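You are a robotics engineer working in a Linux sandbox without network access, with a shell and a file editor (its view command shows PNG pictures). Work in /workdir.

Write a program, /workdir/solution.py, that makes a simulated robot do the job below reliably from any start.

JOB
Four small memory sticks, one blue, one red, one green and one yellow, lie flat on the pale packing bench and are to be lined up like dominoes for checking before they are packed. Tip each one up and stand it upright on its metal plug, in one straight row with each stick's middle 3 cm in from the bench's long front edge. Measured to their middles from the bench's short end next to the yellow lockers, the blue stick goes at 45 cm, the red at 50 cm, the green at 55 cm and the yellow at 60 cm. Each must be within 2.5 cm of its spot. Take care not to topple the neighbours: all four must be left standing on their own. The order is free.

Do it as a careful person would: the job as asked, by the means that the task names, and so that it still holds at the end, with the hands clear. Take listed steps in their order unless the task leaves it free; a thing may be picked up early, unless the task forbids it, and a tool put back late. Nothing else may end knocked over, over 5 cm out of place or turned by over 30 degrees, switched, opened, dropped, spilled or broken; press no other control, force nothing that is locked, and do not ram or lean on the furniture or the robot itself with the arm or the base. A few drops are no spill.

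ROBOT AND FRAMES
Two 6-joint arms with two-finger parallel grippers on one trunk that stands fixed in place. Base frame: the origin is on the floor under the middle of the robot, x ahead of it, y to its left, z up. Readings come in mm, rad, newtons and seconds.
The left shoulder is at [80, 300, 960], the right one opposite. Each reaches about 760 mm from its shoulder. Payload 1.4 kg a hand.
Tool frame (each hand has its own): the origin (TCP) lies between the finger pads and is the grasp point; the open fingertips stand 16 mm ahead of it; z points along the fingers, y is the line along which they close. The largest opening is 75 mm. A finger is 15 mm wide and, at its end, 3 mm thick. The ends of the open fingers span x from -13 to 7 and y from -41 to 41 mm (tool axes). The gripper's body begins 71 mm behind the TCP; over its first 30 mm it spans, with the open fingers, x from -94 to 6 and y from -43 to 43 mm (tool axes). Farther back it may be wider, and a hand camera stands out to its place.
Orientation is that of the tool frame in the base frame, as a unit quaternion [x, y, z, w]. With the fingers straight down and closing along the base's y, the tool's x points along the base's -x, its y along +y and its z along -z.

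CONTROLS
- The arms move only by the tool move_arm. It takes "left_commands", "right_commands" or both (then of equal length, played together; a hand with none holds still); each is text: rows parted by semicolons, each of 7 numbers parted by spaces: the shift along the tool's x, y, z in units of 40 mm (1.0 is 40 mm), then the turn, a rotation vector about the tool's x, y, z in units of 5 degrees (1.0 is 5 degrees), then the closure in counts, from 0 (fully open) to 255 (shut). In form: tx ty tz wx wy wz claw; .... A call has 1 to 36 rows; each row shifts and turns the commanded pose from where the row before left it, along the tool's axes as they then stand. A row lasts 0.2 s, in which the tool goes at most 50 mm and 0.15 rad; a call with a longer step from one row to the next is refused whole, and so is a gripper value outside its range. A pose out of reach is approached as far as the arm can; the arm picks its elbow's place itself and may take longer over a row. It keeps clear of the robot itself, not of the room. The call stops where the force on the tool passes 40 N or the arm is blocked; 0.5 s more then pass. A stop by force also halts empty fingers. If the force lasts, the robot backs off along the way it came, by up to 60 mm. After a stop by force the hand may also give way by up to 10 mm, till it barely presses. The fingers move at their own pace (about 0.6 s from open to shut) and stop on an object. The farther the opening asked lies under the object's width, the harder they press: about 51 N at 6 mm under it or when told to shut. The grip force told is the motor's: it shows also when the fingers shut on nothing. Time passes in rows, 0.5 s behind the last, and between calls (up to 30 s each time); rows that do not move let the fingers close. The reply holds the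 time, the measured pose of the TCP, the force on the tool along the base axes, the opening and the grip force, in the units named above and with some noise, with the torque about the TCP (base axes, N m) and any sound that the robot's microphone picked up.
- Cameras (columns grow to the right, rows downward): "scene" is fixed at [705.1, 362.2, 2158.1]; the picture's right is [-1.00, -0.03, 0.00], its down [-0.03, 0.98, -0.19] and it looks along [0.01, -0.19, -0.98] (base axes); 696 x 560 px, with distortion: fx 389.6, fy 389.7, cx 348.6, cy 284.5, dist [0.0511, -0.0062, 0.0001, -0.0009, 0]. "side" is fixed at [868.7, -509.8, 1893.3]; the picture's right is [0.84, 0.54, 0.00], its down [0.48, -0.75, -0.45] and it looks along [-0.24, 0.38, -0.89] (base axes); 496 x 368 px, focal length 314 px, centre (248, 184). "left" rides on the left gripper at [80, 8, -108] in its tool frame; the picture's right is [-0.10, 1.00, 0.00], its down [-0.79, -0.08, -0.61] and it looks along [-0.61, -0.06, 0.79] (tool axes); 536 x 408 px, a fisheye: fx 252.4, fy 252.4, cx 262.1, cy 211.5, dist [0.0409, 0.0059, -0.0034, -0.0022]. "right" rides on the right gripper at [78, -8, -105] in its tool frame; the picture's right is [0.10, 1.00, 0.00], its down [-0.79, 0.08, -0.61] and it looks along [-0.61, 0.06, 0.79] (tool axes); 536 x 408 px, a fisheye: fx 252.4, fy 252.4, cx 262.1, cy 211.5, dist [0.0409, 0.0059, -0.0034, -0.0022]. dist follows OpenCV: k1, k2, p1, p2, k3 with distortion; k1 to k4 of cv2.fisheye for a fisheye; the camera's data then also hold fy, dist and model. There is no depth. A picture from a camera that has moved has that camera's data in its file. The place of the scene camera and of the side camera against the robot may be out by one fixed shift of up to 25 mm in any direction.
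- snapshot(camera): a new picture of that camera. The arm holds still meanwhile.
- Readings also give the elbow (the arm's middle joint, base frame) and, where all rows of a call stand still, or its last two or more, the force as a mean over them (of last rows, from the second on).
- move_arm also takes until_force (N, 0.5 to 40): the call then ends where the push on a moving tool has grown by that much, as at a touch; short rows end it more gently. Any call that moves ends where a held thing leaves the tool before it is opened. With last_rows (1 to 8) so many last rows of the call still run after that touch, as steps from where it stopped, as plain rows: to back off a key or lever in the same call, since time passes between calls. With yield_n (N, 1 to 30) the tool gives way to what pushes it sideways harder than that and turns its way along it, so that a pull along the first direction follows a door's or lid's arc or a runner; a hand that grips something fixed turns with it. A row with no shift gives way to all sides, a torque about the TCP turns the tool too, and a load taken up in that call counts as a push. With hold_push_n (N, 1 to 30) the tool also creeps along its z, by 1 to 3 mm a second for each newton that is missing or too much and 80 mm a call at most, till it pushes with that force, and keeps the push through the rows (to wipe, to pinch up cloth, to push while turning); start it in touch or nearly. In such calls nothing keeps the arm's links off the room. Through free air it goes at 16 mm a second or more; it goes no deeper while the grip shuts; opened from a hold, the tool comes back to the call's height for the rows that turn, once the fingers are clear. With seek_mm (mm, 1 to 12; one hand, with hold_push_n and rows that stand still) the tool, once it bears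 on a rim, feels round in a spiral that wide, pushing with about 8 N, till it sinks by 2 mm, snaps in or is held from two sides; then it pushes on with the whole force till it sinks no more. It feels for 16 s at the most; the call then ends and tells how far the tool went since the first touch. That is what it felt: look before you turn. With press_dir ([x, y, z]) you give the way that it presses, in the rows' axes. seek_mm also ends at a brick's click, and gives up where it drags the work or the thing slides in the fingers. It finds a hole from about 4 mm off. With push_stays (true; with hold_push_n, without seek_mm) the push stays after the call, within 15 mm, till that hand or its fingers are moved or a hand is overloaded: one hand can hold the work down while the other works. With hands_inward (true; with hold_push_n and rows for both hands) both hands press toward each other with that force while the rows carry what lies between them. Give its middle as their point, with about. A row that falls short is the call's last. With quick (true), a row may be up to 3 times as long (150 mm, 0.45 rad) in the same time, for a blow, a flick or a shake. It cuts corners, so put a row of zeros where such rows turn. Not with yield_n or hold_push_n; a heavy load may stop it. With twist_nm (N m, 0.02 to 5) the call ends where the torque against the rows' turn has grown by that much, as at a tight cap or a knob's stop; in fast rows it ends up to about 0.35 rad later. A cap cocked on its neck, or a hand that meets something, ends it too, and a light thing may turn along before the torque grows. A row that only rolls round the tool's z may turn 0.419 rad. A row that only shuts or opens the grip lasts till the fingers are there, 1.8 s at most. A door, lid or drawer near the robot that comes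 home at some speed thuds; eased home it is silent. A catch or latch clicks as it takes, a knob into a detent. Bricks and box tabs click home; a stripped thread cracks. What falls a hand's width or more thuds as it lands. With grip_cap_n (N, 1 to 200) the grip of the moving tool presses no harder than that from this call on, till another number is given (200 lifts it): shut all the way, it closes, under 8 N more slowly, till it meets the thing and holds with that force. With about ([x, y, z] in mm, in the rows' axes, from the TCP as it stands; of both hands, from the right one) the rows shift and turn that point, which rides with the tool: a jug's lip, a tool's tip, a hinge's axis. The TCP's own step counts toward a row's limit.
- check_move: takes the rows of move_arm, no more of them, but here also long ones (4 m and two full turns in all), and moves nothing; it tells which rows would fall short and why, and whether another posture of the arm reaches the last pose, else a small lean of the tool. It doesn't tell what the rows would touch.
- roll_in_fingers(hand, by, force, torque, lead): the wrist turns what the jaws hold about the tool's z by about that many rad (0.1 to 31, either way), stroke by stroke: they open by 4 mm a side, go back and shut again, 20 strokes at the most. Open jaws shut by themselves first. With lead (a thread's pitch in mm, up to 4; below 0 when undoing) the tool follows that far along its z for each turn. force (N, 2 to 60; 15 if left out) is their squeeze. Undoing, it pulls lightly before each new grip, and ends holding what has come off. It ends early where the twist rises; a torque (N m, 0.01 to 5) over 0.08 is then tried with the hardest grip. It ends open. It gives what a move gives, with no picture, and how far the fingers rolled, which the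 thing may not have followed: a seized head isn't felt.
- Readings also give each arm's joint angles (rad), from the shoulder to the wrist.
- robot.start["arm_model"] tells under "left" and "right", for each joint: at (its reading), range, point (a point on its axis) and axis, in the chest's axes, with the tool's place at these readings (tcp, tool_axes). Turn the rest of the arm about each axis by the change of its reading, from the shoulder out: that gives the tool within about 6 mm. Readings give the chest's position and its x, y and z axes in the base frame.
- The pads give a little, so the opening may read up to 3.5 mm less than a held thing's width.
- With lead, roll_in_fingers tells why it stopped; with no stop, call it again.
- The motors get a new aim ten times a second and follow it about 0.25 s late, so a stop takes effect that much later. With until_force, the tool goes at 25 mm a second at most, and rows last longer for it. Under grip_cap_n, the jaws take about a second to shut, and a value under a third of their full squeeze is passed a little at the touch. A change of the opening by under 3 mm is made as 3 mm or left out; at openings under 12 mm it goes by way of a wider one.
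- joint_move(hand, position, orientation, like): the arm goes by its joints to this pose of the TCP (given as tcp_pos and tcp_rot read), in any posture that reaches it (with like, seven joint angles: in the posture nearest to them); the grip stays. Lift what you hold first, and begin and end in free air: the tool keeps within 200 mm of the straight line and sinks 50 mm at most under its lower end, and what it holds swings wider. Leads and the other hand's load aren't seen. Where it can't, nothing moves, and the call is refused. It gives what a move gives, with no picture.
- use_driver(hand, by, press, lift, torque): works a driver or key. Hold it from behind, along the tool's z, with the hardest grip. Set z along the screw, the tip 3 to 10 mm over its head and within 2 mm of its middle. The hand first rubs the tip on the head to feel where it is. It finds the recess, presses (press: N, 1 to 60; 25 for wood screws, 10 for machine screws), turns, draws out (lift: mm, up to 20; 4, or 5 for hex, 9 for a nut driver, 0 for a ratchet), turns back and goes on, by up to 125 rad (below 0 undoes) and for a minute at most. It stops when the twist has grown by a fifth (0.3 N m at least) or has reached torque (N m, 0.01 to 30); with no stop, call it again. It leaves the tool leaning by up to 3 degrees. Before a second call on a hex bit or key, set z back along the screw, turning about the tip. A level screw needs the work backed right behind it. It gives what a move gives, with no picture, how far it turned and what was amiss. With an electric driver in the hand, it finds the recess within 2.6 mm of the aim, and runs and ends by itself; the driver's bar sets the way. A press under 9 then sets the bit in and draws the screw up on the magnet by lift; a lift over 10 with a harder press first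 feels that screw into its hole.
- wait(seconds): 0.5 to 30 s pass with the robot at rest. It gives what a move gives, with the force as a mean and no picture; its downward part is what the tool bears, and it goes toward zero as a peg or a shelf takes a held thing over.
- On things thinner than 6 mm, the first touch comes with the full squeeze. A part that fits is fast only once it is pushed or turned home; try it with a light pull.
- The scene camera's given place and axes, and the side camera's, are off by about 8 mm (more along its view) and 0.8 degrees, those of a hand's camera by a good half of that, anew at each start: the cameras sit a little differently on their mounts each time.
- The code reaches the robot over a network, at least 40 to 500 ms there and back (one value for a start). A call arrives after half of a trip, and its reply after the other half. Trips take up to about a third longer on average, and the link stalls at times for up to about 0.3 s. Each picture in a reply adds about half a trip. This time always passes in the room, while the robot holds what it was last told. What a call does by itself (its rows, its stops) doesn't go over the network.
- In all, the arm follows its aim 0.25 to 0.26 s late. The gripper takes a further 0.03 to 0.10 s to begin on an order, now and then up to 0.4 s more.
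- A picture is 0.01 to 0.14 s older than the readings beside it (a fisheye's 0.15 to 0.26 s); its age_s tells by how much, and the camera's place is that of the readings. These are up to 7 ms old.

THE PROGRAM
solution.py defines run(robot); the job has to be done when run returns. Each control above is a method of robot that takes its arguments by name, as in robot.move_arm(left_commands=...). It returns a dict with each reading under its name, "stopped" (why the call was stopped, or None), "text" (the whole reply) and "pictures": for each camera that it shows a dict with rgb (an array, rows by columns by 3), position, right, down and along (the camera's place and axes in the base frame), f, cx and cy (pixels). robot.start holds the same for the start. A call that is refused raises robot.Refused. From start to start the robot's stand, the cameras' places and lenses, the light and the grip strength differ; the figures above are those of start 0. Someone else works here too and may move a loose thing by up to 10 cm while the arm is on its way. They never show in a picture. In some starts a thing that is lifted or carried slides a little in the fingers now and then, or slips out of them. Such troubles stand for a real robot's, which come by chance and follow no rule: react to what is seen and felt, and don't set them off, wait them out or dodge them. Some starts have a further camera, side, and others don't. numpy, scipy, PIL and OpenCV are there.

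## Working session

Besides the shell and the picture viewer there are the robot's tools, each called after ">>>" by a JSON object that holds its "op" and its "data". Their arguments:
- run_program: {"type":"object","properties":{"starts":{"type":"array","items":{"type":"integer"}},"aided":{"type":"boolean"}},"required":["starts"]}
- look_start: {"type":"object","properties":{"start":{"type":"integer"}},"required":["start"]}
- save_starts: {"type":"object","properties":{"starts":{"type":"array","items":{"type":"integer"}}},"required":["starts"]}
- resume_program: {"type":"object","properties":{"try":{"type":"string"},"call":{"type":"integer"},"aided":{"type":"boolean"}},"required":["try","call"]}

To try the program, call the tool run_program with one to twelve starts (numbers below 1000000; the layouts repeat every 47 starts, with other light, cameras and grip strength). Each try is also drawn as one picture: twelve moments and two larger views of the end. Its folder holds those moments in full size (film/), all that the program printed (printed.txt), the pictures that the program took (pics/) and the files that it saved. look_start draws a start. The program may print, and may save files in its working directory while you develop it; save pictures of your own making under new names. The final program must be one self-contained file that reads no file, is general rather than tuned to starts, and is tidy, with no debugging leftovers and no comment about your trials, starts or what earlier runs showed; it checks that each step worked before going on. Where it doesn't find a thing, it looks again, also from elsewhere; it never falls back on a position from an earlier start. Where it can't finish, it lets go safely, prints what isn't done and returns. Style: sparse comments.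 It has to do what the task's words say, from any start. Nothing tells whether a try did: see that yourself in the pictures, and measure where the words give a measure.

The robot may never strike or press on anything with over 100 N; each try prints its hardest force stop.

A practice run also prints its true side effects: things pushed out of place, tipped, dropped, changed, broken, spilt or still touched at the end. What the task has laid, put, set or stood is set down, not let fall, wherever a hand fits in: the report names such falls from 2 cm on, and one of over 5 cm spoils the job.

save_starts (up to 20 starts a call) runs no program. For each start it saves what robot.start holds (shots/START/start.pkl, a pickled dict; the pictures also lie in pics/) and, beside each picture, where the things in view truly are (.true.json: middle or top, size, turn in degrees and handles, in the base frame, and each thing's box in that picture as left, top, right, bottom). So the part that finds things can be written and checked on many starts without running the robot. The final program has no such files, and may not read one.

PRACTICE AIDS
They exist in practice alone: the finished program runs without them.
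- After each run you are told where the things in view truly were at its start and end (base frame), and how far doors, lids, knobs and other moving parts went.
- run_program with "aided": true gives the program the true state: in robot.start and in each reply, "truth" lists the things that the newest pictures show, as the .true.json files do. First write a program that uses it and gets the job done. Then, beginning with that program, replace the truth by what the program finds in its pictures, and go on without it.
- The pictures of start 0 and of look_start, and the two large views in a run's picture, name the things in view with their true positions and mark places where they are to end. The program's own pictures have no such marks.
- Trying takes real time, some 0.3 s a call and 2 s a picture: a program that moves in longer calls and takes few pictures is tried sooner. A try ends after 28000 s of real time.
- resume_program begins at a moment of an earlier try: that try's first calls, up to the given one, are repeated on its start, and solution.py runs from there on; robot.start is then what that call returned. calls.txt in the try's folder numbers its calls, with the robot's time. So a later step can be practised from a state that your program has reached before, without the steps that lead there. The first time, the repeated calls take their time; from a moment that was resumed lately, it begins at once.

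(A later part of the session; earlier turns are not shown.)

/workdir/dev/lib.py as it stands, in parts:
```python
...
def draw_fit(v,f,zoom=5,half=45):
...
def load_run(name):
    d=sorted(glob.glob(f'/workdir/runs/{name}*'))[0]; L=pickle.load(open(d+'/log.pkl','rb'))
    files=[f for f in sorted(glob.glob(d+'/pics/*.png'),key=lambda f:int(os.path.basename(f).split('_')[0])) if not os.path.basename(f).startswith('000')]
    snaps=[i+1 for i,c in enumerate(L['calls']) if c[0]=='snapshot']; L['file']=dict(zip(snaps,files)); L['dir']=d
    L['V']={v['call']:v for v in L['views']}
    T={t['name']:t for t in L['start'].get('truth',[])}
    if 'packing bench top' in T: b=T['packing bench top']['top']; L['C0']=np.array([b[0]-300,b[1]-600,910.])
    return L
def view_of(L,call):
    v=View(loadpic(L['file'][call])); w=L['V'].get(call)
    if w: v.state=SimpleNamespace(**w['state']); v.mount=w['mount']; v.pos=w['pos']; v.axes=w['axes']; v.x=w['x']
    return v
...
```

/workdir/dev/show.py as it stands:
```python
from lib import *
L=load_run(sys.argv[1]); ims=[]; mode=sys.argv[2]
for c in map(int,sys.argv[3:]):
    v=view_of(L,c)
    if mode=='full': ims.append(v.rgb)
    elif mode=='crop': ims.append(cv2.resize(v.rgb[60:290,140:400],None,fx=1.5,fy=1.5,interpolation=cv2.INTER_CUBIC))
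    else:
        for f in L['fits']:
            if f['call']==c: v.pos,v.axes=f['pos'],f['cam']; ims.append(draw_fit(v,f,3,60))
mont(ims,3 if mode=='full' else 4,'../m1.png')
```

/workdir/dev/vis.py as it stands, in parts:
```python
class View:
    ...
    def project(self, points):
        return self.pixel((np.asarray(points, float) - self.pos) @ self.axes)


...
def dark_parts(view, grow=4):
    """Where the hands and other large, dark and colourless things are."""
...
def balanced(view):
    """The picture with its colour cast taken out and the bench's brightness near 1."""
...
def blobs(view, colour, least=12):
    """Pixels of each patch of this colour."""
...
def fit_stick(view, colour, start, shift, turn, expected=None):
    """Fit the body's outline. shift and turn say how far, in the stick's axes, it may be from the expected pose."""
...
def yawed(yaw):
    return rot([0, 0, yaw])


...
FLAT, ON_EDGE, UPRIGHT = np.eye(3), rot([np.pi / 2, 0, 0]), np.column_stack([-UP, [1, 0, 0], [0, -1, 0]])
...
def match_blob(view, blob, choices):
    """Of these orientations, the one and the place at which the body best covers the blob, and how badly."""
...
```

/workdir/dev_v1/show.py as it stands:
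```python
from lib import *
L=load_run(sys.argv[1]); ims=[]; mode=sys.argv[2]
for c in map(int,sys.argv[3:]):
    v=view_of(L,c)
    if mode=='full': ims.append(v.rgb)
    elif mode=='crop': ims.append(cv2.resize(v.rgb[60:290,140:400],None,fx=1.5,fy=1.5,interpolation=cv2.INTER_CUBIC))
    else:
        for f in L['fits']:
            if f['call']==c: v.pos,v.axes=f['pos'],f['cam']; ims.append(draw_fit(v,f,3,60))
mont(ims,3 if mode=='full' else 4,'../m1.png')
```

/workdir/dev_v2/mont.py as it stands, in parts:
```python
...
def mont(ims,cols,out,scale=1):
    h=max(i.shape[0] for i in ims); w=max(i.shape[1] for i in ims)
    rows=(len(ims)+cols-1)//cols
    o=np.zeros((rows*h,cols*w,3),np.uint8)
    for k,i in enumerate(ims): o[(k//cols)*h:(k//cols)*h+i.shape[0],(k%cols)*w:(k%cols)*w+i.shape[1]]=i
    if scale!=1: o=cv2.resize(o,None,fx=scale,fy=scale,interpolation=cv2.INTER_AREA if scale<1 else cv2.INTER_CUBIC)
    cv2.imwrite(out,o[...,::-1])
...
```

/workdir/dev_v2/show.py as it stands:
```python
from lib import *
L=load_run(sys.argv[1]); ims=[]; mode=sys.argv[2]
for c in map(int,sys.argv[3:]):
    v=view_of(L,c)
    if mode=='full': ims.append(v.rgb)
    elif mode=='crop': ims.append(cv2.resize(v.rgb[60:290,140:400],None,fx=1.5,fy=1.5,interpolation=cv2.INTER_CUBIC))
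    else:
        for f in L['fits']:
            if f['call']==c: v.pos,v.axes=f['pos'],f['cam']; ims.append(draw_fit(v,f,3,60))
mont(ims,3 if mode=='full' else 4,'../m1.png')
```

```bash
cd /workdir/runs/013_start20; cat printed.txt | tail -30; awk '/PRACTICE .*release/{f=1} f' notes.txt | grep -v " go \|moving\|look " | cut -c1-200 | head -130
```

```text
practice drop: ('meeting', 'green') (0, 0, 0, 0, 0, -60)
practice drop
practice drop: ('release', 'blue') (9, 0, 0)
the blue stick did not stay standing
Not done: the blue stick does not stand on its spot.
290 PRACTICE ('release', 'blue') (9, 0, 0)
294   blue near: None [None]
294 TROUBLE the blue stick did not stay standing
294 == blue ['blue']
299   travel right way 0 needed 15
300   travel left way 0 needed 15
302   yellow near: (array([-0.2,  0.1, -4.6]), array([-0.7,  0.1,  0.2]), 78, 1.0) [1.0, 1.0]
302   yellow stands [ 32.2 605.1   0.2]
302   green near: (array([ 0.4,  0.9, -4.9]), array([-1.7,  0.3, -0. ]), 80, 1.0) [1.0, 1.0]
302   green stands [ 32.1 553.7  -0.3]
302   red near: (array([ 0.5,  2.1, -3.9]), array([ 1.4, -0. ,  0.1]), 79, 1.0) [1.0, 1.0]
302   red stands [ 34.7 502.2  -0.5]
302 == blue ['blue']
302   travel left way 0 needed 15
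304   blue rests 2 [ 31.1 427.8   2.9] yaw 89.1
304 == blue ['blue']
304   relay right 1 [ 75.  330.    4.7] 170.0
304   travel left way 0 needed 15
305   travel right way 0 needed 15
307   blue rests 2 [ 26.7 422.    7. ] yaw 88.9
307   grasp off [ -5.4 -27.2 -35.7]
310   blue rests 2 [ 28.6 419.8   6.6] yaw 88.3
310   grasp off [ -3.2  -1.3 -15.2]
313 == blue ['blue']
313   travel right way 0 needed 15
315   blue rests 2 [ 28.9 418.3   7.2] yaw 88.7
315 == blue ['blue']
315   relay right 1 [ 75.  330.    4.7] 170.0
315   travel right way 0 needed 15
317   blue rests 2 [ 27.4 422.6   5.7] yaw 88.4
317   grasp off [  3.4 -30.2 -41.9]
319   blue rests 2 [ 28.1 419.7   6.5] yaw 88.7
319   grasp off [ -3.   -1.2 -13.7]
323 == blue ['blue']
323   travel right way 0 needed 15
329   blue rests 2 [ 28.5 418.4   6.9] yaw 88.8
329 == blue ['blue']
329   relay right 1 [ 75.  330.    4.7] 170.0
329   travel right way 0 needed 15
335   blue rests 2 [ 26.9 422.4   5.6] yaw 89.0
335   grasp off [  3.2 -30.7 -41.5]
344   blue rests 2 [ 27.7 420.6   6.3] yaw 88.2
344   grasp off [ -3.7   0.  -13.7]
350 == blue ['blue']
350   travel right way 0 needed 15
352   blue rests 2 [ 28.1 418.2   7.3] yaw 88.8
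352 == blue ['blue']
352   relay right 1 [ 75.  330.    4.7] 170.0
352   travel right way 0 needed 15
354   blue rests 2 [ 26.4 422.4   6.3] yaw 89.4
354   grasp off [  4.  -29.2 -41.3]
361   blue rests 2 [ 27.2 420.6   6.2] yaw 88.7
361   grasp off [ -3.2   0.4 -14.6]
367 == blue ['blue']
367   travel right way 0 needed 15
369   blue rests 2 [ 28.3 418.3   7. ] yaw 88.7
369 == blue ['blue']
369   relay right 1 [ 75.  330.    4.7] 170.0
369   travel right way 0 needed 15
371   blue rests 2 [ 26.9 422.4   5.9] yaw 88.7
371   grasp off [  3.5 -29.3 -40.4]
376   blue rests 2 [ 26.9 421.2   6. ] yaw 89.0
376   grasp off [ -1.9  -0.7 -19.5]
382 == blue ['blue']
382   travel right way 0 needed 15
388   blue rests 2 [ 28.  417.9   7.7] yaw 88.6
388 == blue ['blue']
388   relay right 1 [ 75.  330.    4.7] 170.0
388   travel right way 0 needed 15
394   blue rests 2 [ 26.2 422.4   6.2] yaw 89.1
394   grasp off [  2.7 -29.8 -43.6]
398   blue rests 2 [ 28.3 419.9   5.7] yaw 88.9
398   grasp off [ -2.1  -2.6 -16.8]
403 == blue ['blue']
403   travel right way 0 needed 15
405   blue rests 2 [ 28.8 419.    8. ] yaw 88.6
405 == blue ['blue']
405   relay right 1 [ 75.  330.    4.7] 170.0
405   travel right way 0 needed 15
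411   blue rests 2 [ 25.7 422.4   6.4] yaw 88.6
411   grasp off [  2.7 -28.  -41.6]
413   blue rests 2 [ 27.9 420.2   5.4] yaw 88.8
413   grasp off [ -1.9  -2.2 -16.9]
419 == blue ['blue']
419   travel right way 0 needed 15
421   blue rests 2 [ 28.5 418.9   6.8] yaw 88.8
421 == blue ['blue']
421   relay right 1 [ 75.  330.    4.7] 170.0
421   travel right way 0 needed 15
423   blue rests 2 [ 25.9 422.4   6.1] yaw 89.4
423   grasp off [  3.5 -28.9 -40.9]
428   blue rests 2 [ 26.6 421.2   5.9] yaw 88.7
428   grasp off [ -2.8   0.6 -16.1]
433 == blue ['blue']
433   travel right way 0 needed 15
435   blue rests 2 [ 28.1 418.3   6.8] yaw 88.8
435 == blue ['blue']
435   relay right 1 [ 75.  330.    4.7] 170.0
435   travel right way 0 needed 15
437   blue rests 2 [ 25.6 422.6   6. ] yaw 89.3
437   grasp off [  3.8 -28.8 -39.1]
442   blue rests 2 [ 27.4 421.    6.5] yaw 88.6
442   grasp off [ -2.6  -0.5 -19.4]
445 == blue ['blue']
445   travel right way 0 needed 15
447   blue rests 2 [ 28.2 418.4   6.8] yaw 88.6
447 == blue ['blue']
447   relay right 1 [ 75.  330.    4.7] 170.0
447   travel right way 0 needed 15
449   blue rests 2 [ 25.9 422.5   5.9] yaw 88.8
449   grasp off [  3.3 -28.2 -42.6]
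453   blue rests 2 [ 27.3 419.9   5.8] yaw 88.9
453   grasp off [ -2.1  -0.5 -12.5]
458   blue rests 2 [ 27.1 420.7   6.2] yaw 88.5
458   grasp off [-2.1  1.5 -4.5]
461 == blue ['blue']
461   travel right way 0 needed 15
463   blue rests 2 [ 28.5 419.    6.6] yaw 88.7
463 == blue ['blue']
463   relay right 1 [ 75.  330.    4.7] 170.0
463   travel right way 0 needed 15
465   blue rests 2 [ 26.1 422.8   6. ] yaw 89.3
465   grasp off [  3.  -29.  -39.9]
467   blue rests 2 [ 27.3 420.1   5.3] yaw 88.6
467   grasp off [ -2.9  -0.9 -15.3]
473 == blue ['blue']
473   travel right way 0 needed 15
479   blue rests 2 [ 28.  418.3   6.9] yaw 88.8
479 == blue ['blue']
479   relay right 1 [ 75.  330.    4.7] 170.0
```

```bash
cd /workdir/runs/013_start21; cat printed.txt | tail -30; awk '/PRACTICE/{f=1} f' notes.txt | grep -v " go \|moving\|look " | cut -c1-200 | head -100
```

```text
practice drop: ('row', 'yellow') (20, 0, 0, 0, 30, 0)
practice drop
the left hand has no clear way
the left hand has no clear way
practice drop: ('meeting', 'blue') None
practice drop
Not done: the yellow stick does not stand on its spot.
Not done: the blue stick does not stand on its spot.
47 PRACTICE ('row', 'yellow') (20, 0, 0, 0, 30, 0)
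51 TROUBLE practice drop
51 == yellow ['yellow', 'green', 'red', 'blue']
56 == yellow ['yellow', 'green', 'red', 'blue']
56   travel left way 0 needed 15
58   yellow rests 1 [107.8 599.7   2.4] yaw 180.8
58 == yellow ['yellow', 'green', 'red', 'blue']
58   travel left way 0 needed 15
61 == yellow ['yellow', 'green', 'red', 'blue']
61   travel left way 0 needed 15
63   travel left way 0 needed 15
65   yellow rests 1 [103.5 611.9   4.1] yaw 179.7
65 == yellow ['yellow', 'green', 'red', 'blue']
65   travel left way 0 needed 15
68 == yellow ['yellow', 'green', 'red', 'blue']
68   travel left way 0 needed 15
70   yellow rests 1 [ 95.3 620.9   9.9] yaw 172.6
70 == yellow ['yellow', 'green', 'red', 'blue']
70   travel left way 0 needed 15
72 == yellow ['yellow', 'green', 'red', 'blue']
72   travel left way 0 needed 15
74   yellow rests 1 [ 99.  625.2   8. ] yaw 167.1
74 == yellow ['yellow', 'green', 'red', 'blue']
74   travel left way 0 needed 15
76 == yellow ['yellow', 'green', 'red', 'blue']
76   travel left way 0 needed 15
78   yellow rests 1 [100.6 628.8   7.7] yaw 160.5
78 == yellow ['yellow', 'green', 'red', 'blue']
78   travel left way 0 needed 15
82 == yellow ['yellow', 'green', 'red', 'blue']
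82   travel left way 0 needed 15
86   yellow rests 1 [104.7 632.9   6.1] yaw 152.8
86 == yellow ['yellow', 'green', 'red', 'blue']
86   travel left way 0 needed 15
91 == yellow ['yellow', 'green', 'red', 'blue']
91   travel left way 0 needed 15
93   yellow rests 1 [107.1 639.    6.4] yaw 146.4
93 == yellow ['yellow', 'green', 'red', 'blue']
93   travel left way 0 needed 15
98 == yellow ['yellow', 'green', 'red', 'blue']
98   travel left way 0 needed 15
100   yellow rests 1 [109.3 643.5   6.4] yaw 140.2
100 == yellow ['yellow', 'green', 'red', 'blue']
100   travel left way 0 needed 15
102 == yellow ['yellow', 'green', 'red', 'blue']
102   travel left way 0 needed 15
104   yellow rests 1 [111.4 647.8   8.3] yaw 133.3
104 == yellow ['yellow', 'green', 'red', 'blue']
104   travel left way 0 needed 15
108 == yellow ['yellow', 'green', 'red', 'blue']
108   travel left way 0 needed 15
110   yellow rests 2 [ 95.6 648.7  21.1] yaw 127.1
110 == yellow ['yellow', 'green', 'red', 'blue']
110   relay left 0 [ 75.  380.    4.7] 155.0
110   travel left way 0 needed 15
112   yellow rests 1 [118.7 648.5   3.8] yaw 126.9
113 == yellow ['yellow', 'green', 'red', 'blue']
113   travel left way 0 needed 15
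118 == yellow ['yellow', 'green', 'red', 'blue']
118   travel left way 0 needed 15
124   yellow rests 2 [103.5 639.5   3.5] yaw 131.9
124 == yellow ['yellow', 'green', 'red', 'blue']
124   relay left 0 [ 75.  380.    4.7] 155.0
124   travel left way 0 needed 15
130   yellow rests 2 [103.4 642.4   2.6] yaw 131.7
130   grasp off [-28.5   0.2 -38.7]
135   yellow rests 2 [105.3 636.1   1. ] yaw 132.0
135   grasp off [ -6.    0.7 -15.1]
137   yellow rests 2 [104.9 636.2   1. ] yaw 131.8
137   grasp off [-0.2  0.4 -1.2]
138   width 16.8 held [-6.6 -0.  21. ]
139 TROUBLE the left hand has no clear way
139 == yellow ['yellow', 'green', 'red', 'blue']
142 == yellow ['yellow', 'green', 'red', 'blue']
144    down [100.1 639.1   1.7] behind -3.4 [4.6 0.8 1.2]
145    down [100.7 638.3   1.9] behind -1.2 [1.5 0.1 0.3]
146    down [101.9 638.5   1.9] behind 0.6 [5.8 0.3 2.4]
147    down [102.9 638.1   1. ] behind 1.7 [ 6.2 -0.8  4.6]
148    down [102.9 638.1   0.6] behind 3.2 [-11.1   0.4  -1.7]
149    down [103.  638.6   0.6] behind 5.2 [-1.6 -0.5  3.7]
152 == yellow ['yellow', 'green', 'red', 'blue']
152   travel left way 0 needed 15
154   yellow rests 2 [101.2 639.4   4. ] yaw 132.4
154 == yellow ['yellow', 'green', 'red', 'blue']
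154   relay left 0 [ 75.  380.    4.7] 155.0
154   travel left way 0 needed 15
156   yellow rests 2 [101.1 641.5   2.8] yaw 132.3
156   grasp off [-28.7  -0.8 -37.5]
165   yellow rests 2 [103.5 635.5   1.2] yaw 132.5
165   grasp off [ -6.7   0.  -14. ]
170   yellow rests 2 [102.7 636.1   1.8] yaw 131.9
170   grasp off [-2.1 -0.  -0.5]
171   width 16.7 held [-8.7 -0.  21.4]
172 TROUBLE the left hand has no clear way
172 == yellow ['green', 'red', 'blue']
175 == yellow ['green', 'red', 'blue']
177    down [ 98.5 638.7   2.6] behind -4.4 [ 5.  -0.4  0.7]
178    down [ 98.7 638.7   2.3] behind -2.7 [-3.1  0.2 -0.1]
179    down [ 98.8 638.4   2.2] behind -0.8 [-5.8 -0.4 -1.4]
180    down [101.1 637.4   1.6] behind 0.3 [-6.1 -0.7  0.2]
```

```bash
cd /workdir/dev; python show.py 013_start20 full 307 310 313 458; cp ../m1.png ../m2.png; python show.py 013_start21 full 58 65 70 86 110 112; grep -n "" ../runs/013_start20/notes.txt | awk -F: '$2+0>=307 && $2+0<=313' | cut -c1-200
```

```text
513:307   look right rims [True, True] moved [-0.4  0.3 -0.3]
514:307   blue rests 2 [ 26.7 422.    7. ] yaw 88.9
515:307   grasp off [ -5.4 -27.2 -35.7]
516:309    right go [ 18.8 429.   34.7] miss [0.8 0.9 1.2] [ 0.  0. -0.] tries 1
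517:310   look right rims [True, True] moved [-0.1  0.1 -0.1]
518:310   blue rests 2 [ 28.6 419.8   6.6] yaw 88.3
519:310   grasp off [ -3.2  -1.3 -15.2]
520:311    right go [ 20.5 427.2  19.2] miss [0.5 1.3 0.1] [ 0.2 -0.   0. ] tries 0
521:312   look right rims [True, False] moved [-0.1  0.1 -0.1]
522:313    right go [ 19.5 425.7  49.7] miss [-1.  -1.8  0.5] [-0.  -0.   0.1] tries -1
523:313 == blue ['blue']
524:313   travel right way 0 needed 15Traceback (most recent call last):
  File "/workdir/dev/show.py", line 4, in <module>
    v=view_of(L,c)
  File "/workdir/dev/lib.py", line 36, in view_of
    v=View(loadpic(L['file'][call])); w=L['V'].get(call)
                   ~~~~~~~~~^^^^^^
KeyError: 313
```

View /workdir/m1.png

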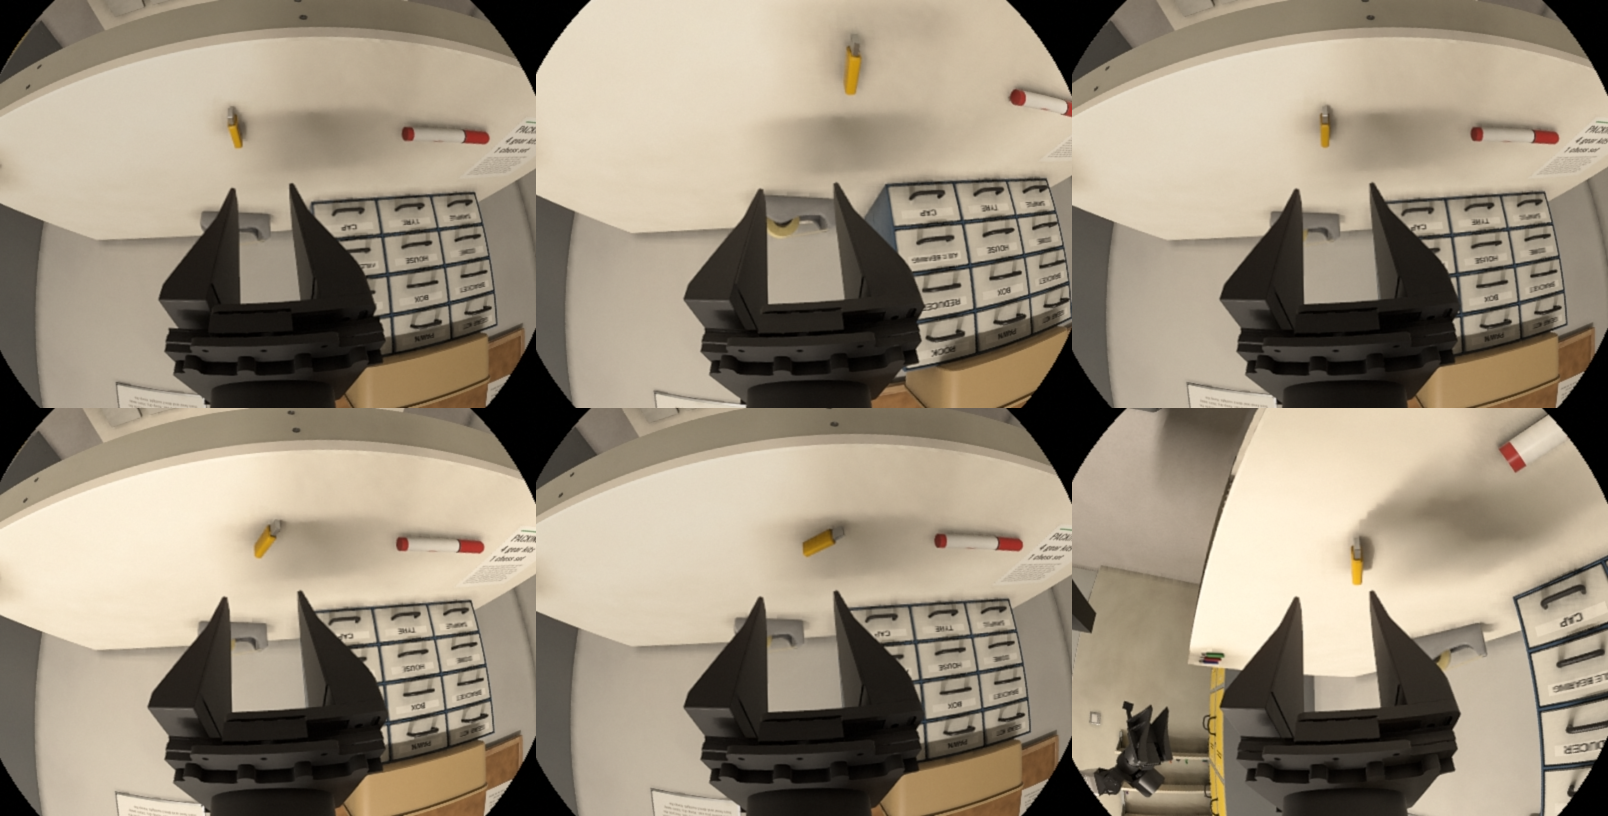

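```bash
cd /workdir/dev; python show.py 013_start20 full 307 310 312 458 460 304; awk '/PRACTICE .*blue/{f=1} f' ../runs/013_start21/notes.txt | grep -v " go \|moving\|look " | cut -c1-200 | head -60
```

```text
338 PRACTICE ('meeting', 'blue') None
341 TROUBLE practice drop
341 == blue ['blue']
346   travel right way 0 needed 15
347   travel left way 0 needed 15
349   green near: (array([ 0.8,  1.6, -4.1]), array([-2.8,  0.5,  0. ]), 79, 1.0) [1.0, 1.0]
349   green stands [ 33.9 552.8  -0.6]
349   red near: (array([ 1.1, -1.7, -3.6]), array([0.6, 0.2, 0.1]), 78, 1.0) [1.0, 1.0]
349   red stands [ 37.5 500.4  -1. ]
349 == blue ['blue']
349   travel right way 0 needed 15
351   blue rests 1 [ 78.1 291.2   0.8] yaw 199.9
351 == blue ['blue']
351   travel right way 0 needed 15
355 == blue ['blue']
355   travel right way 0 needed 15
357   blue rests 1 [ 60.3 298.6  10.2] yaw 202.3
357 == blue ['blue']
357   travel right way 0 needed 15
359 == blue ['blue']
359   travel right way 0 needed 15
361   blue rests 1 [ 63.2 305.7   6.6] yaw 194.1
361 == blue ['blue']
361   travel right way 0 needed 15
363 == blue ['blue']
363   travel right way 0 needed 15
365   blue rests 1 [ 61.9 318.9   4.9] yaw 194.8
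365 == blue ['blue']
365   travel right way 0 needed 15
367 == blue ['blue']
367   travel right way 0 needed 15
369   blue rests 1 [ 55.1 331.8   6.7] yaw 195.2
369 == blue ['blue']
369   travel right way 0 needed 15
373 == blue ['blue']
373   travel right way 0 needed 15
375   blue rests 1 [ 52.9 345.4   7.3] yaw 195.3
375 == blue ['blue']
375   travel right way 0 needed 15
377 == blue ['blue']
377   travel right way 0 needed 15
383   blue rests 1 [ 53.9 358.3   3.8] yaw 194.8
383 == blue ['blue']
383   travel right way 0 needed 15
386 == blue ['blue']
386   travel right way 0 needed 15
388   blue rests 1 [ 49.5 370.1   6.3] yaw 194.4
388 == blue ['blue']
388   travel right way 0 needed 15
390 == blue ['blue']
390   travel right way 0 needed 15
392   blue rests 1 [ 48.  382.6   5.8] yaw 194.2
392 == blue ['blue']
392   travel right way 0 needed 15
394 == blue ['blue']
394   travel right way 0 needed 15
396   blue rests 1 [ 38.5 392.3  11.5] yaw 194.0
396 == blue ['blue']
396   travel right way 0 needed 15
399 == blue ['blue']
```

View /workdir/m1.png

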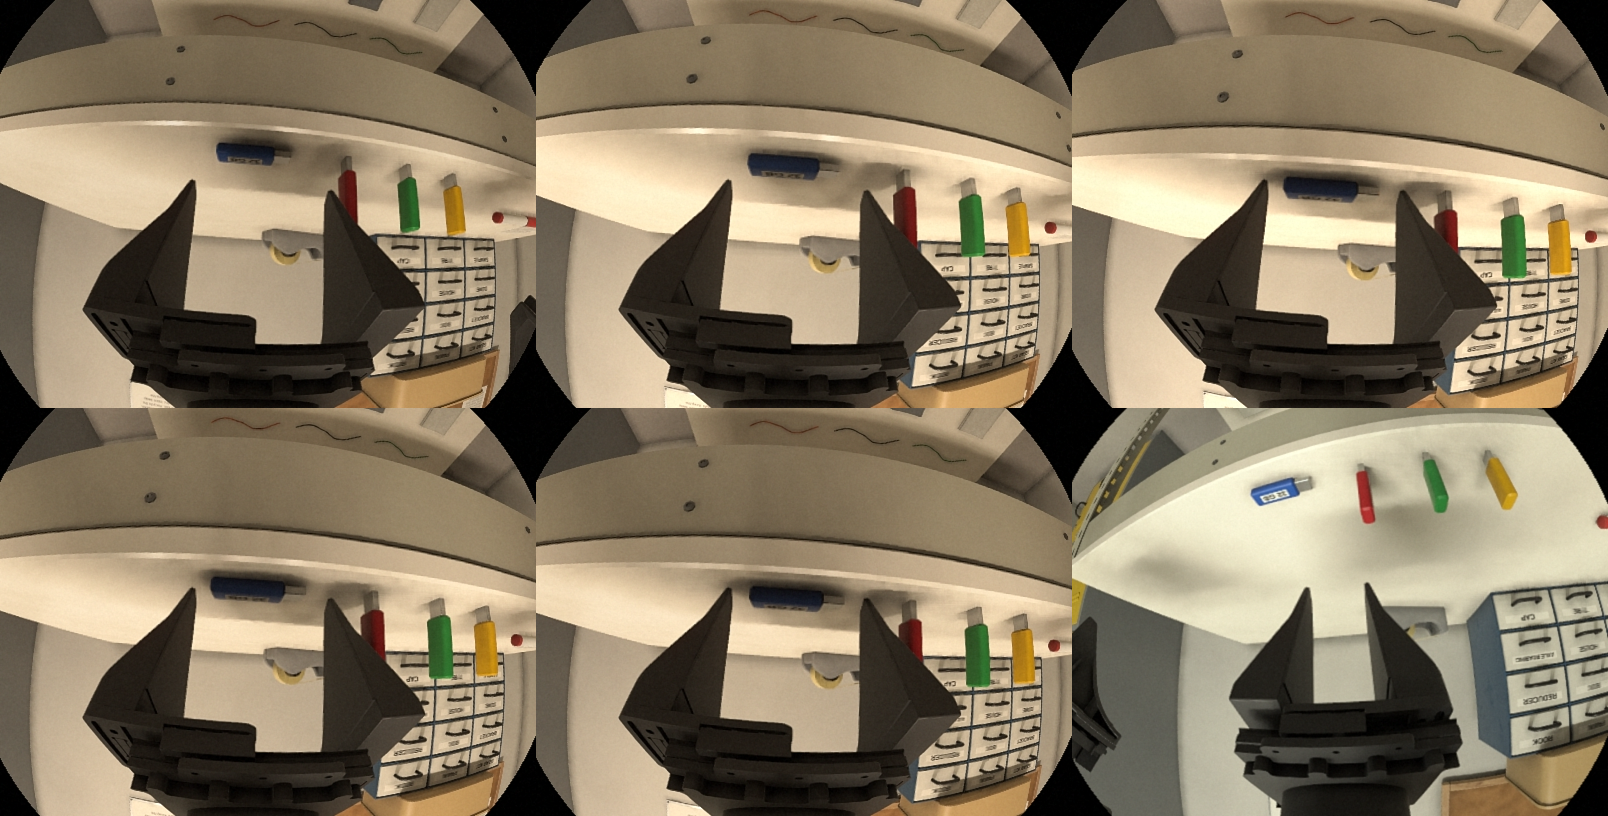

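```bash
cd /workdir/dev; cat > t29.py <<'E'
from lib import *
L=load_run('013_start20')
known=[f for f in L['fits'] if f['call']==310][0]; known=(known['centre'],known['axes'])
ims=[]
for c in (310,312,322,460):
    if c not in L['V']: continue
    v=view_of(L,c)
    bl=blobs(v,'blue',60); print(c,[len(b) for b in bl])
    for b in bl:
        r=match_blob(v,b,[yawed(a)@FLAT for a in np.arange(18)*np.pi/18]); print(' blob',r[0],r[1])
    spin=np.array([0,0,1])
    f=fit_stick(v,'blue',known,4-2*spin,0.003+0.05*spin); print(f and (f['centre'],f['count'],f['share']))
    im=draw_fit(v,f or dict(centre=known[0],axes=known[1]),4,60)
    ims.append(im)
    c0=v.project(known[0]).round().astype(int)
    m=np.zeros(v.rgb.shape,np.uint8); m[...,0]=dark_parts(v,0)*255
    for b in bl: m[b[:,1].astype(int),b[:,0].astype(int),2]=255
    ims.append(cv2.resize(m[c0[1]-60:c0[1]+60,c0[0]-60:c0[0]+60],None,fx=4,fy=4))
    print(balanced(v)[c0[1]-14:c0[1]+14:2,c0[0]-22])
mont(ims,4,'../m1.png')
E
python t29.py
```

```text
310 [1212, 209]
 blob 0.017267702237374675 [ 34.39 419.57   4.37]
 blob 0.22048450531641736 [ 91.26 538.34 151.69]
(array([ 28.55, 419.8 ,   6.86]), 87, 0.725)
[[0.27 0.27 0.3 ]
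 [0.1  0.11 0.17]
 [0.1  0.12 0.21]
 [0.1  0.12 0.21]
 [0.11 0.15 0.25]
 [0.12 0.16 0.27]
 [0.12 0.16 0.28]
 [0.12 0.17 0.27]
 [0.17 0.19 0.29]
 [0.28 0.3  0.37]
 [0.29 0.3  0.35]
 [0.35 0.36 0.4 ]
 [0.6  0.61 0.63]
 [0.7  0.69 0.69]]
312 [1175, 398]
 blob 0.020144341486183683 [ 35.16 419.4    4.29]
 blob 0.17684637709076495 [ 56.49 516.41 121.81]
(array([ 21.13, 420.37,   5.72]), 38, 0.2992125984251969)
[[0.12 0.11 0.13]
 [0.07 0.08 0.12]
 [0.08 0.09 0.16]
 [0.08 0.1  0.18]
 [0.08 0.1  0.18]
 [0.09 0.12 0.21]
 [0.11 0.14 0.23]
 [0.12 0.15 0.24]
 [0.2  0.22 0.32]
 [0.32 0.34 0.41]
 [0.39 0.39 0.42]
 [0.59 0.6  0.62]
 [0.73 0.73 0.73]
 [0.77 0.77 0.77]]
322 [1191, 352]
 blob 0.020245738997414824 [ 34.78 419.9    4.29]
 blob 0.1878389680334899 [ 62.62 519.33 125.52]
(array([ 28.01, 420.24,   6.29]), 49, 0.5903614457831325)
[[0.1  0.1  0.13]
 [0.06 0.07 0.13]
 [0.07 0.09 0.15]
 [0.09 0.12 0.19]
 [0.08 0.11 0.18]
 [0.09 0.12 0.2 ]
 [0.1  0.13 0.21]
 [0.11 0.14 0.23]
 [0.2  0.22 0.32]
 [0.26 0.29 0.37]
 [0.33 0.33 0.39]
 [0.6  0.61 0.64]
 [0.73 0.73 0.73]
 [0.77 0.77 0.77]]
460 [1120, 404]
 blob 0.021132415332696622 [ 36.47 420.57   3.01]
 blob 0.15343861135265385 [ 50.47 514.96 118.99]
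(array([ 17.56, 421.46,   5.37]), 39, 0.30708661417322836)
[[0.07 0.07 0.11]
 [0.08 0.09 0.14]
 [0.07 0.09 0.15]
 [0.08 0.1  0.17]
 [0.1  0.11 0.21]
 [0.09 0.12 0.2 ]
 [0.11 0.15 0.25]
 [0.2  0.22 0.33]
 [0.26 0.28 0.38]
 [0.32 0.33 0.41]
 [0.59 0.59 0.63]
 [0.74 0.74 0.74]
 [0.78 0.78 0.78]
 [0.81 0.81 0.81]]
```

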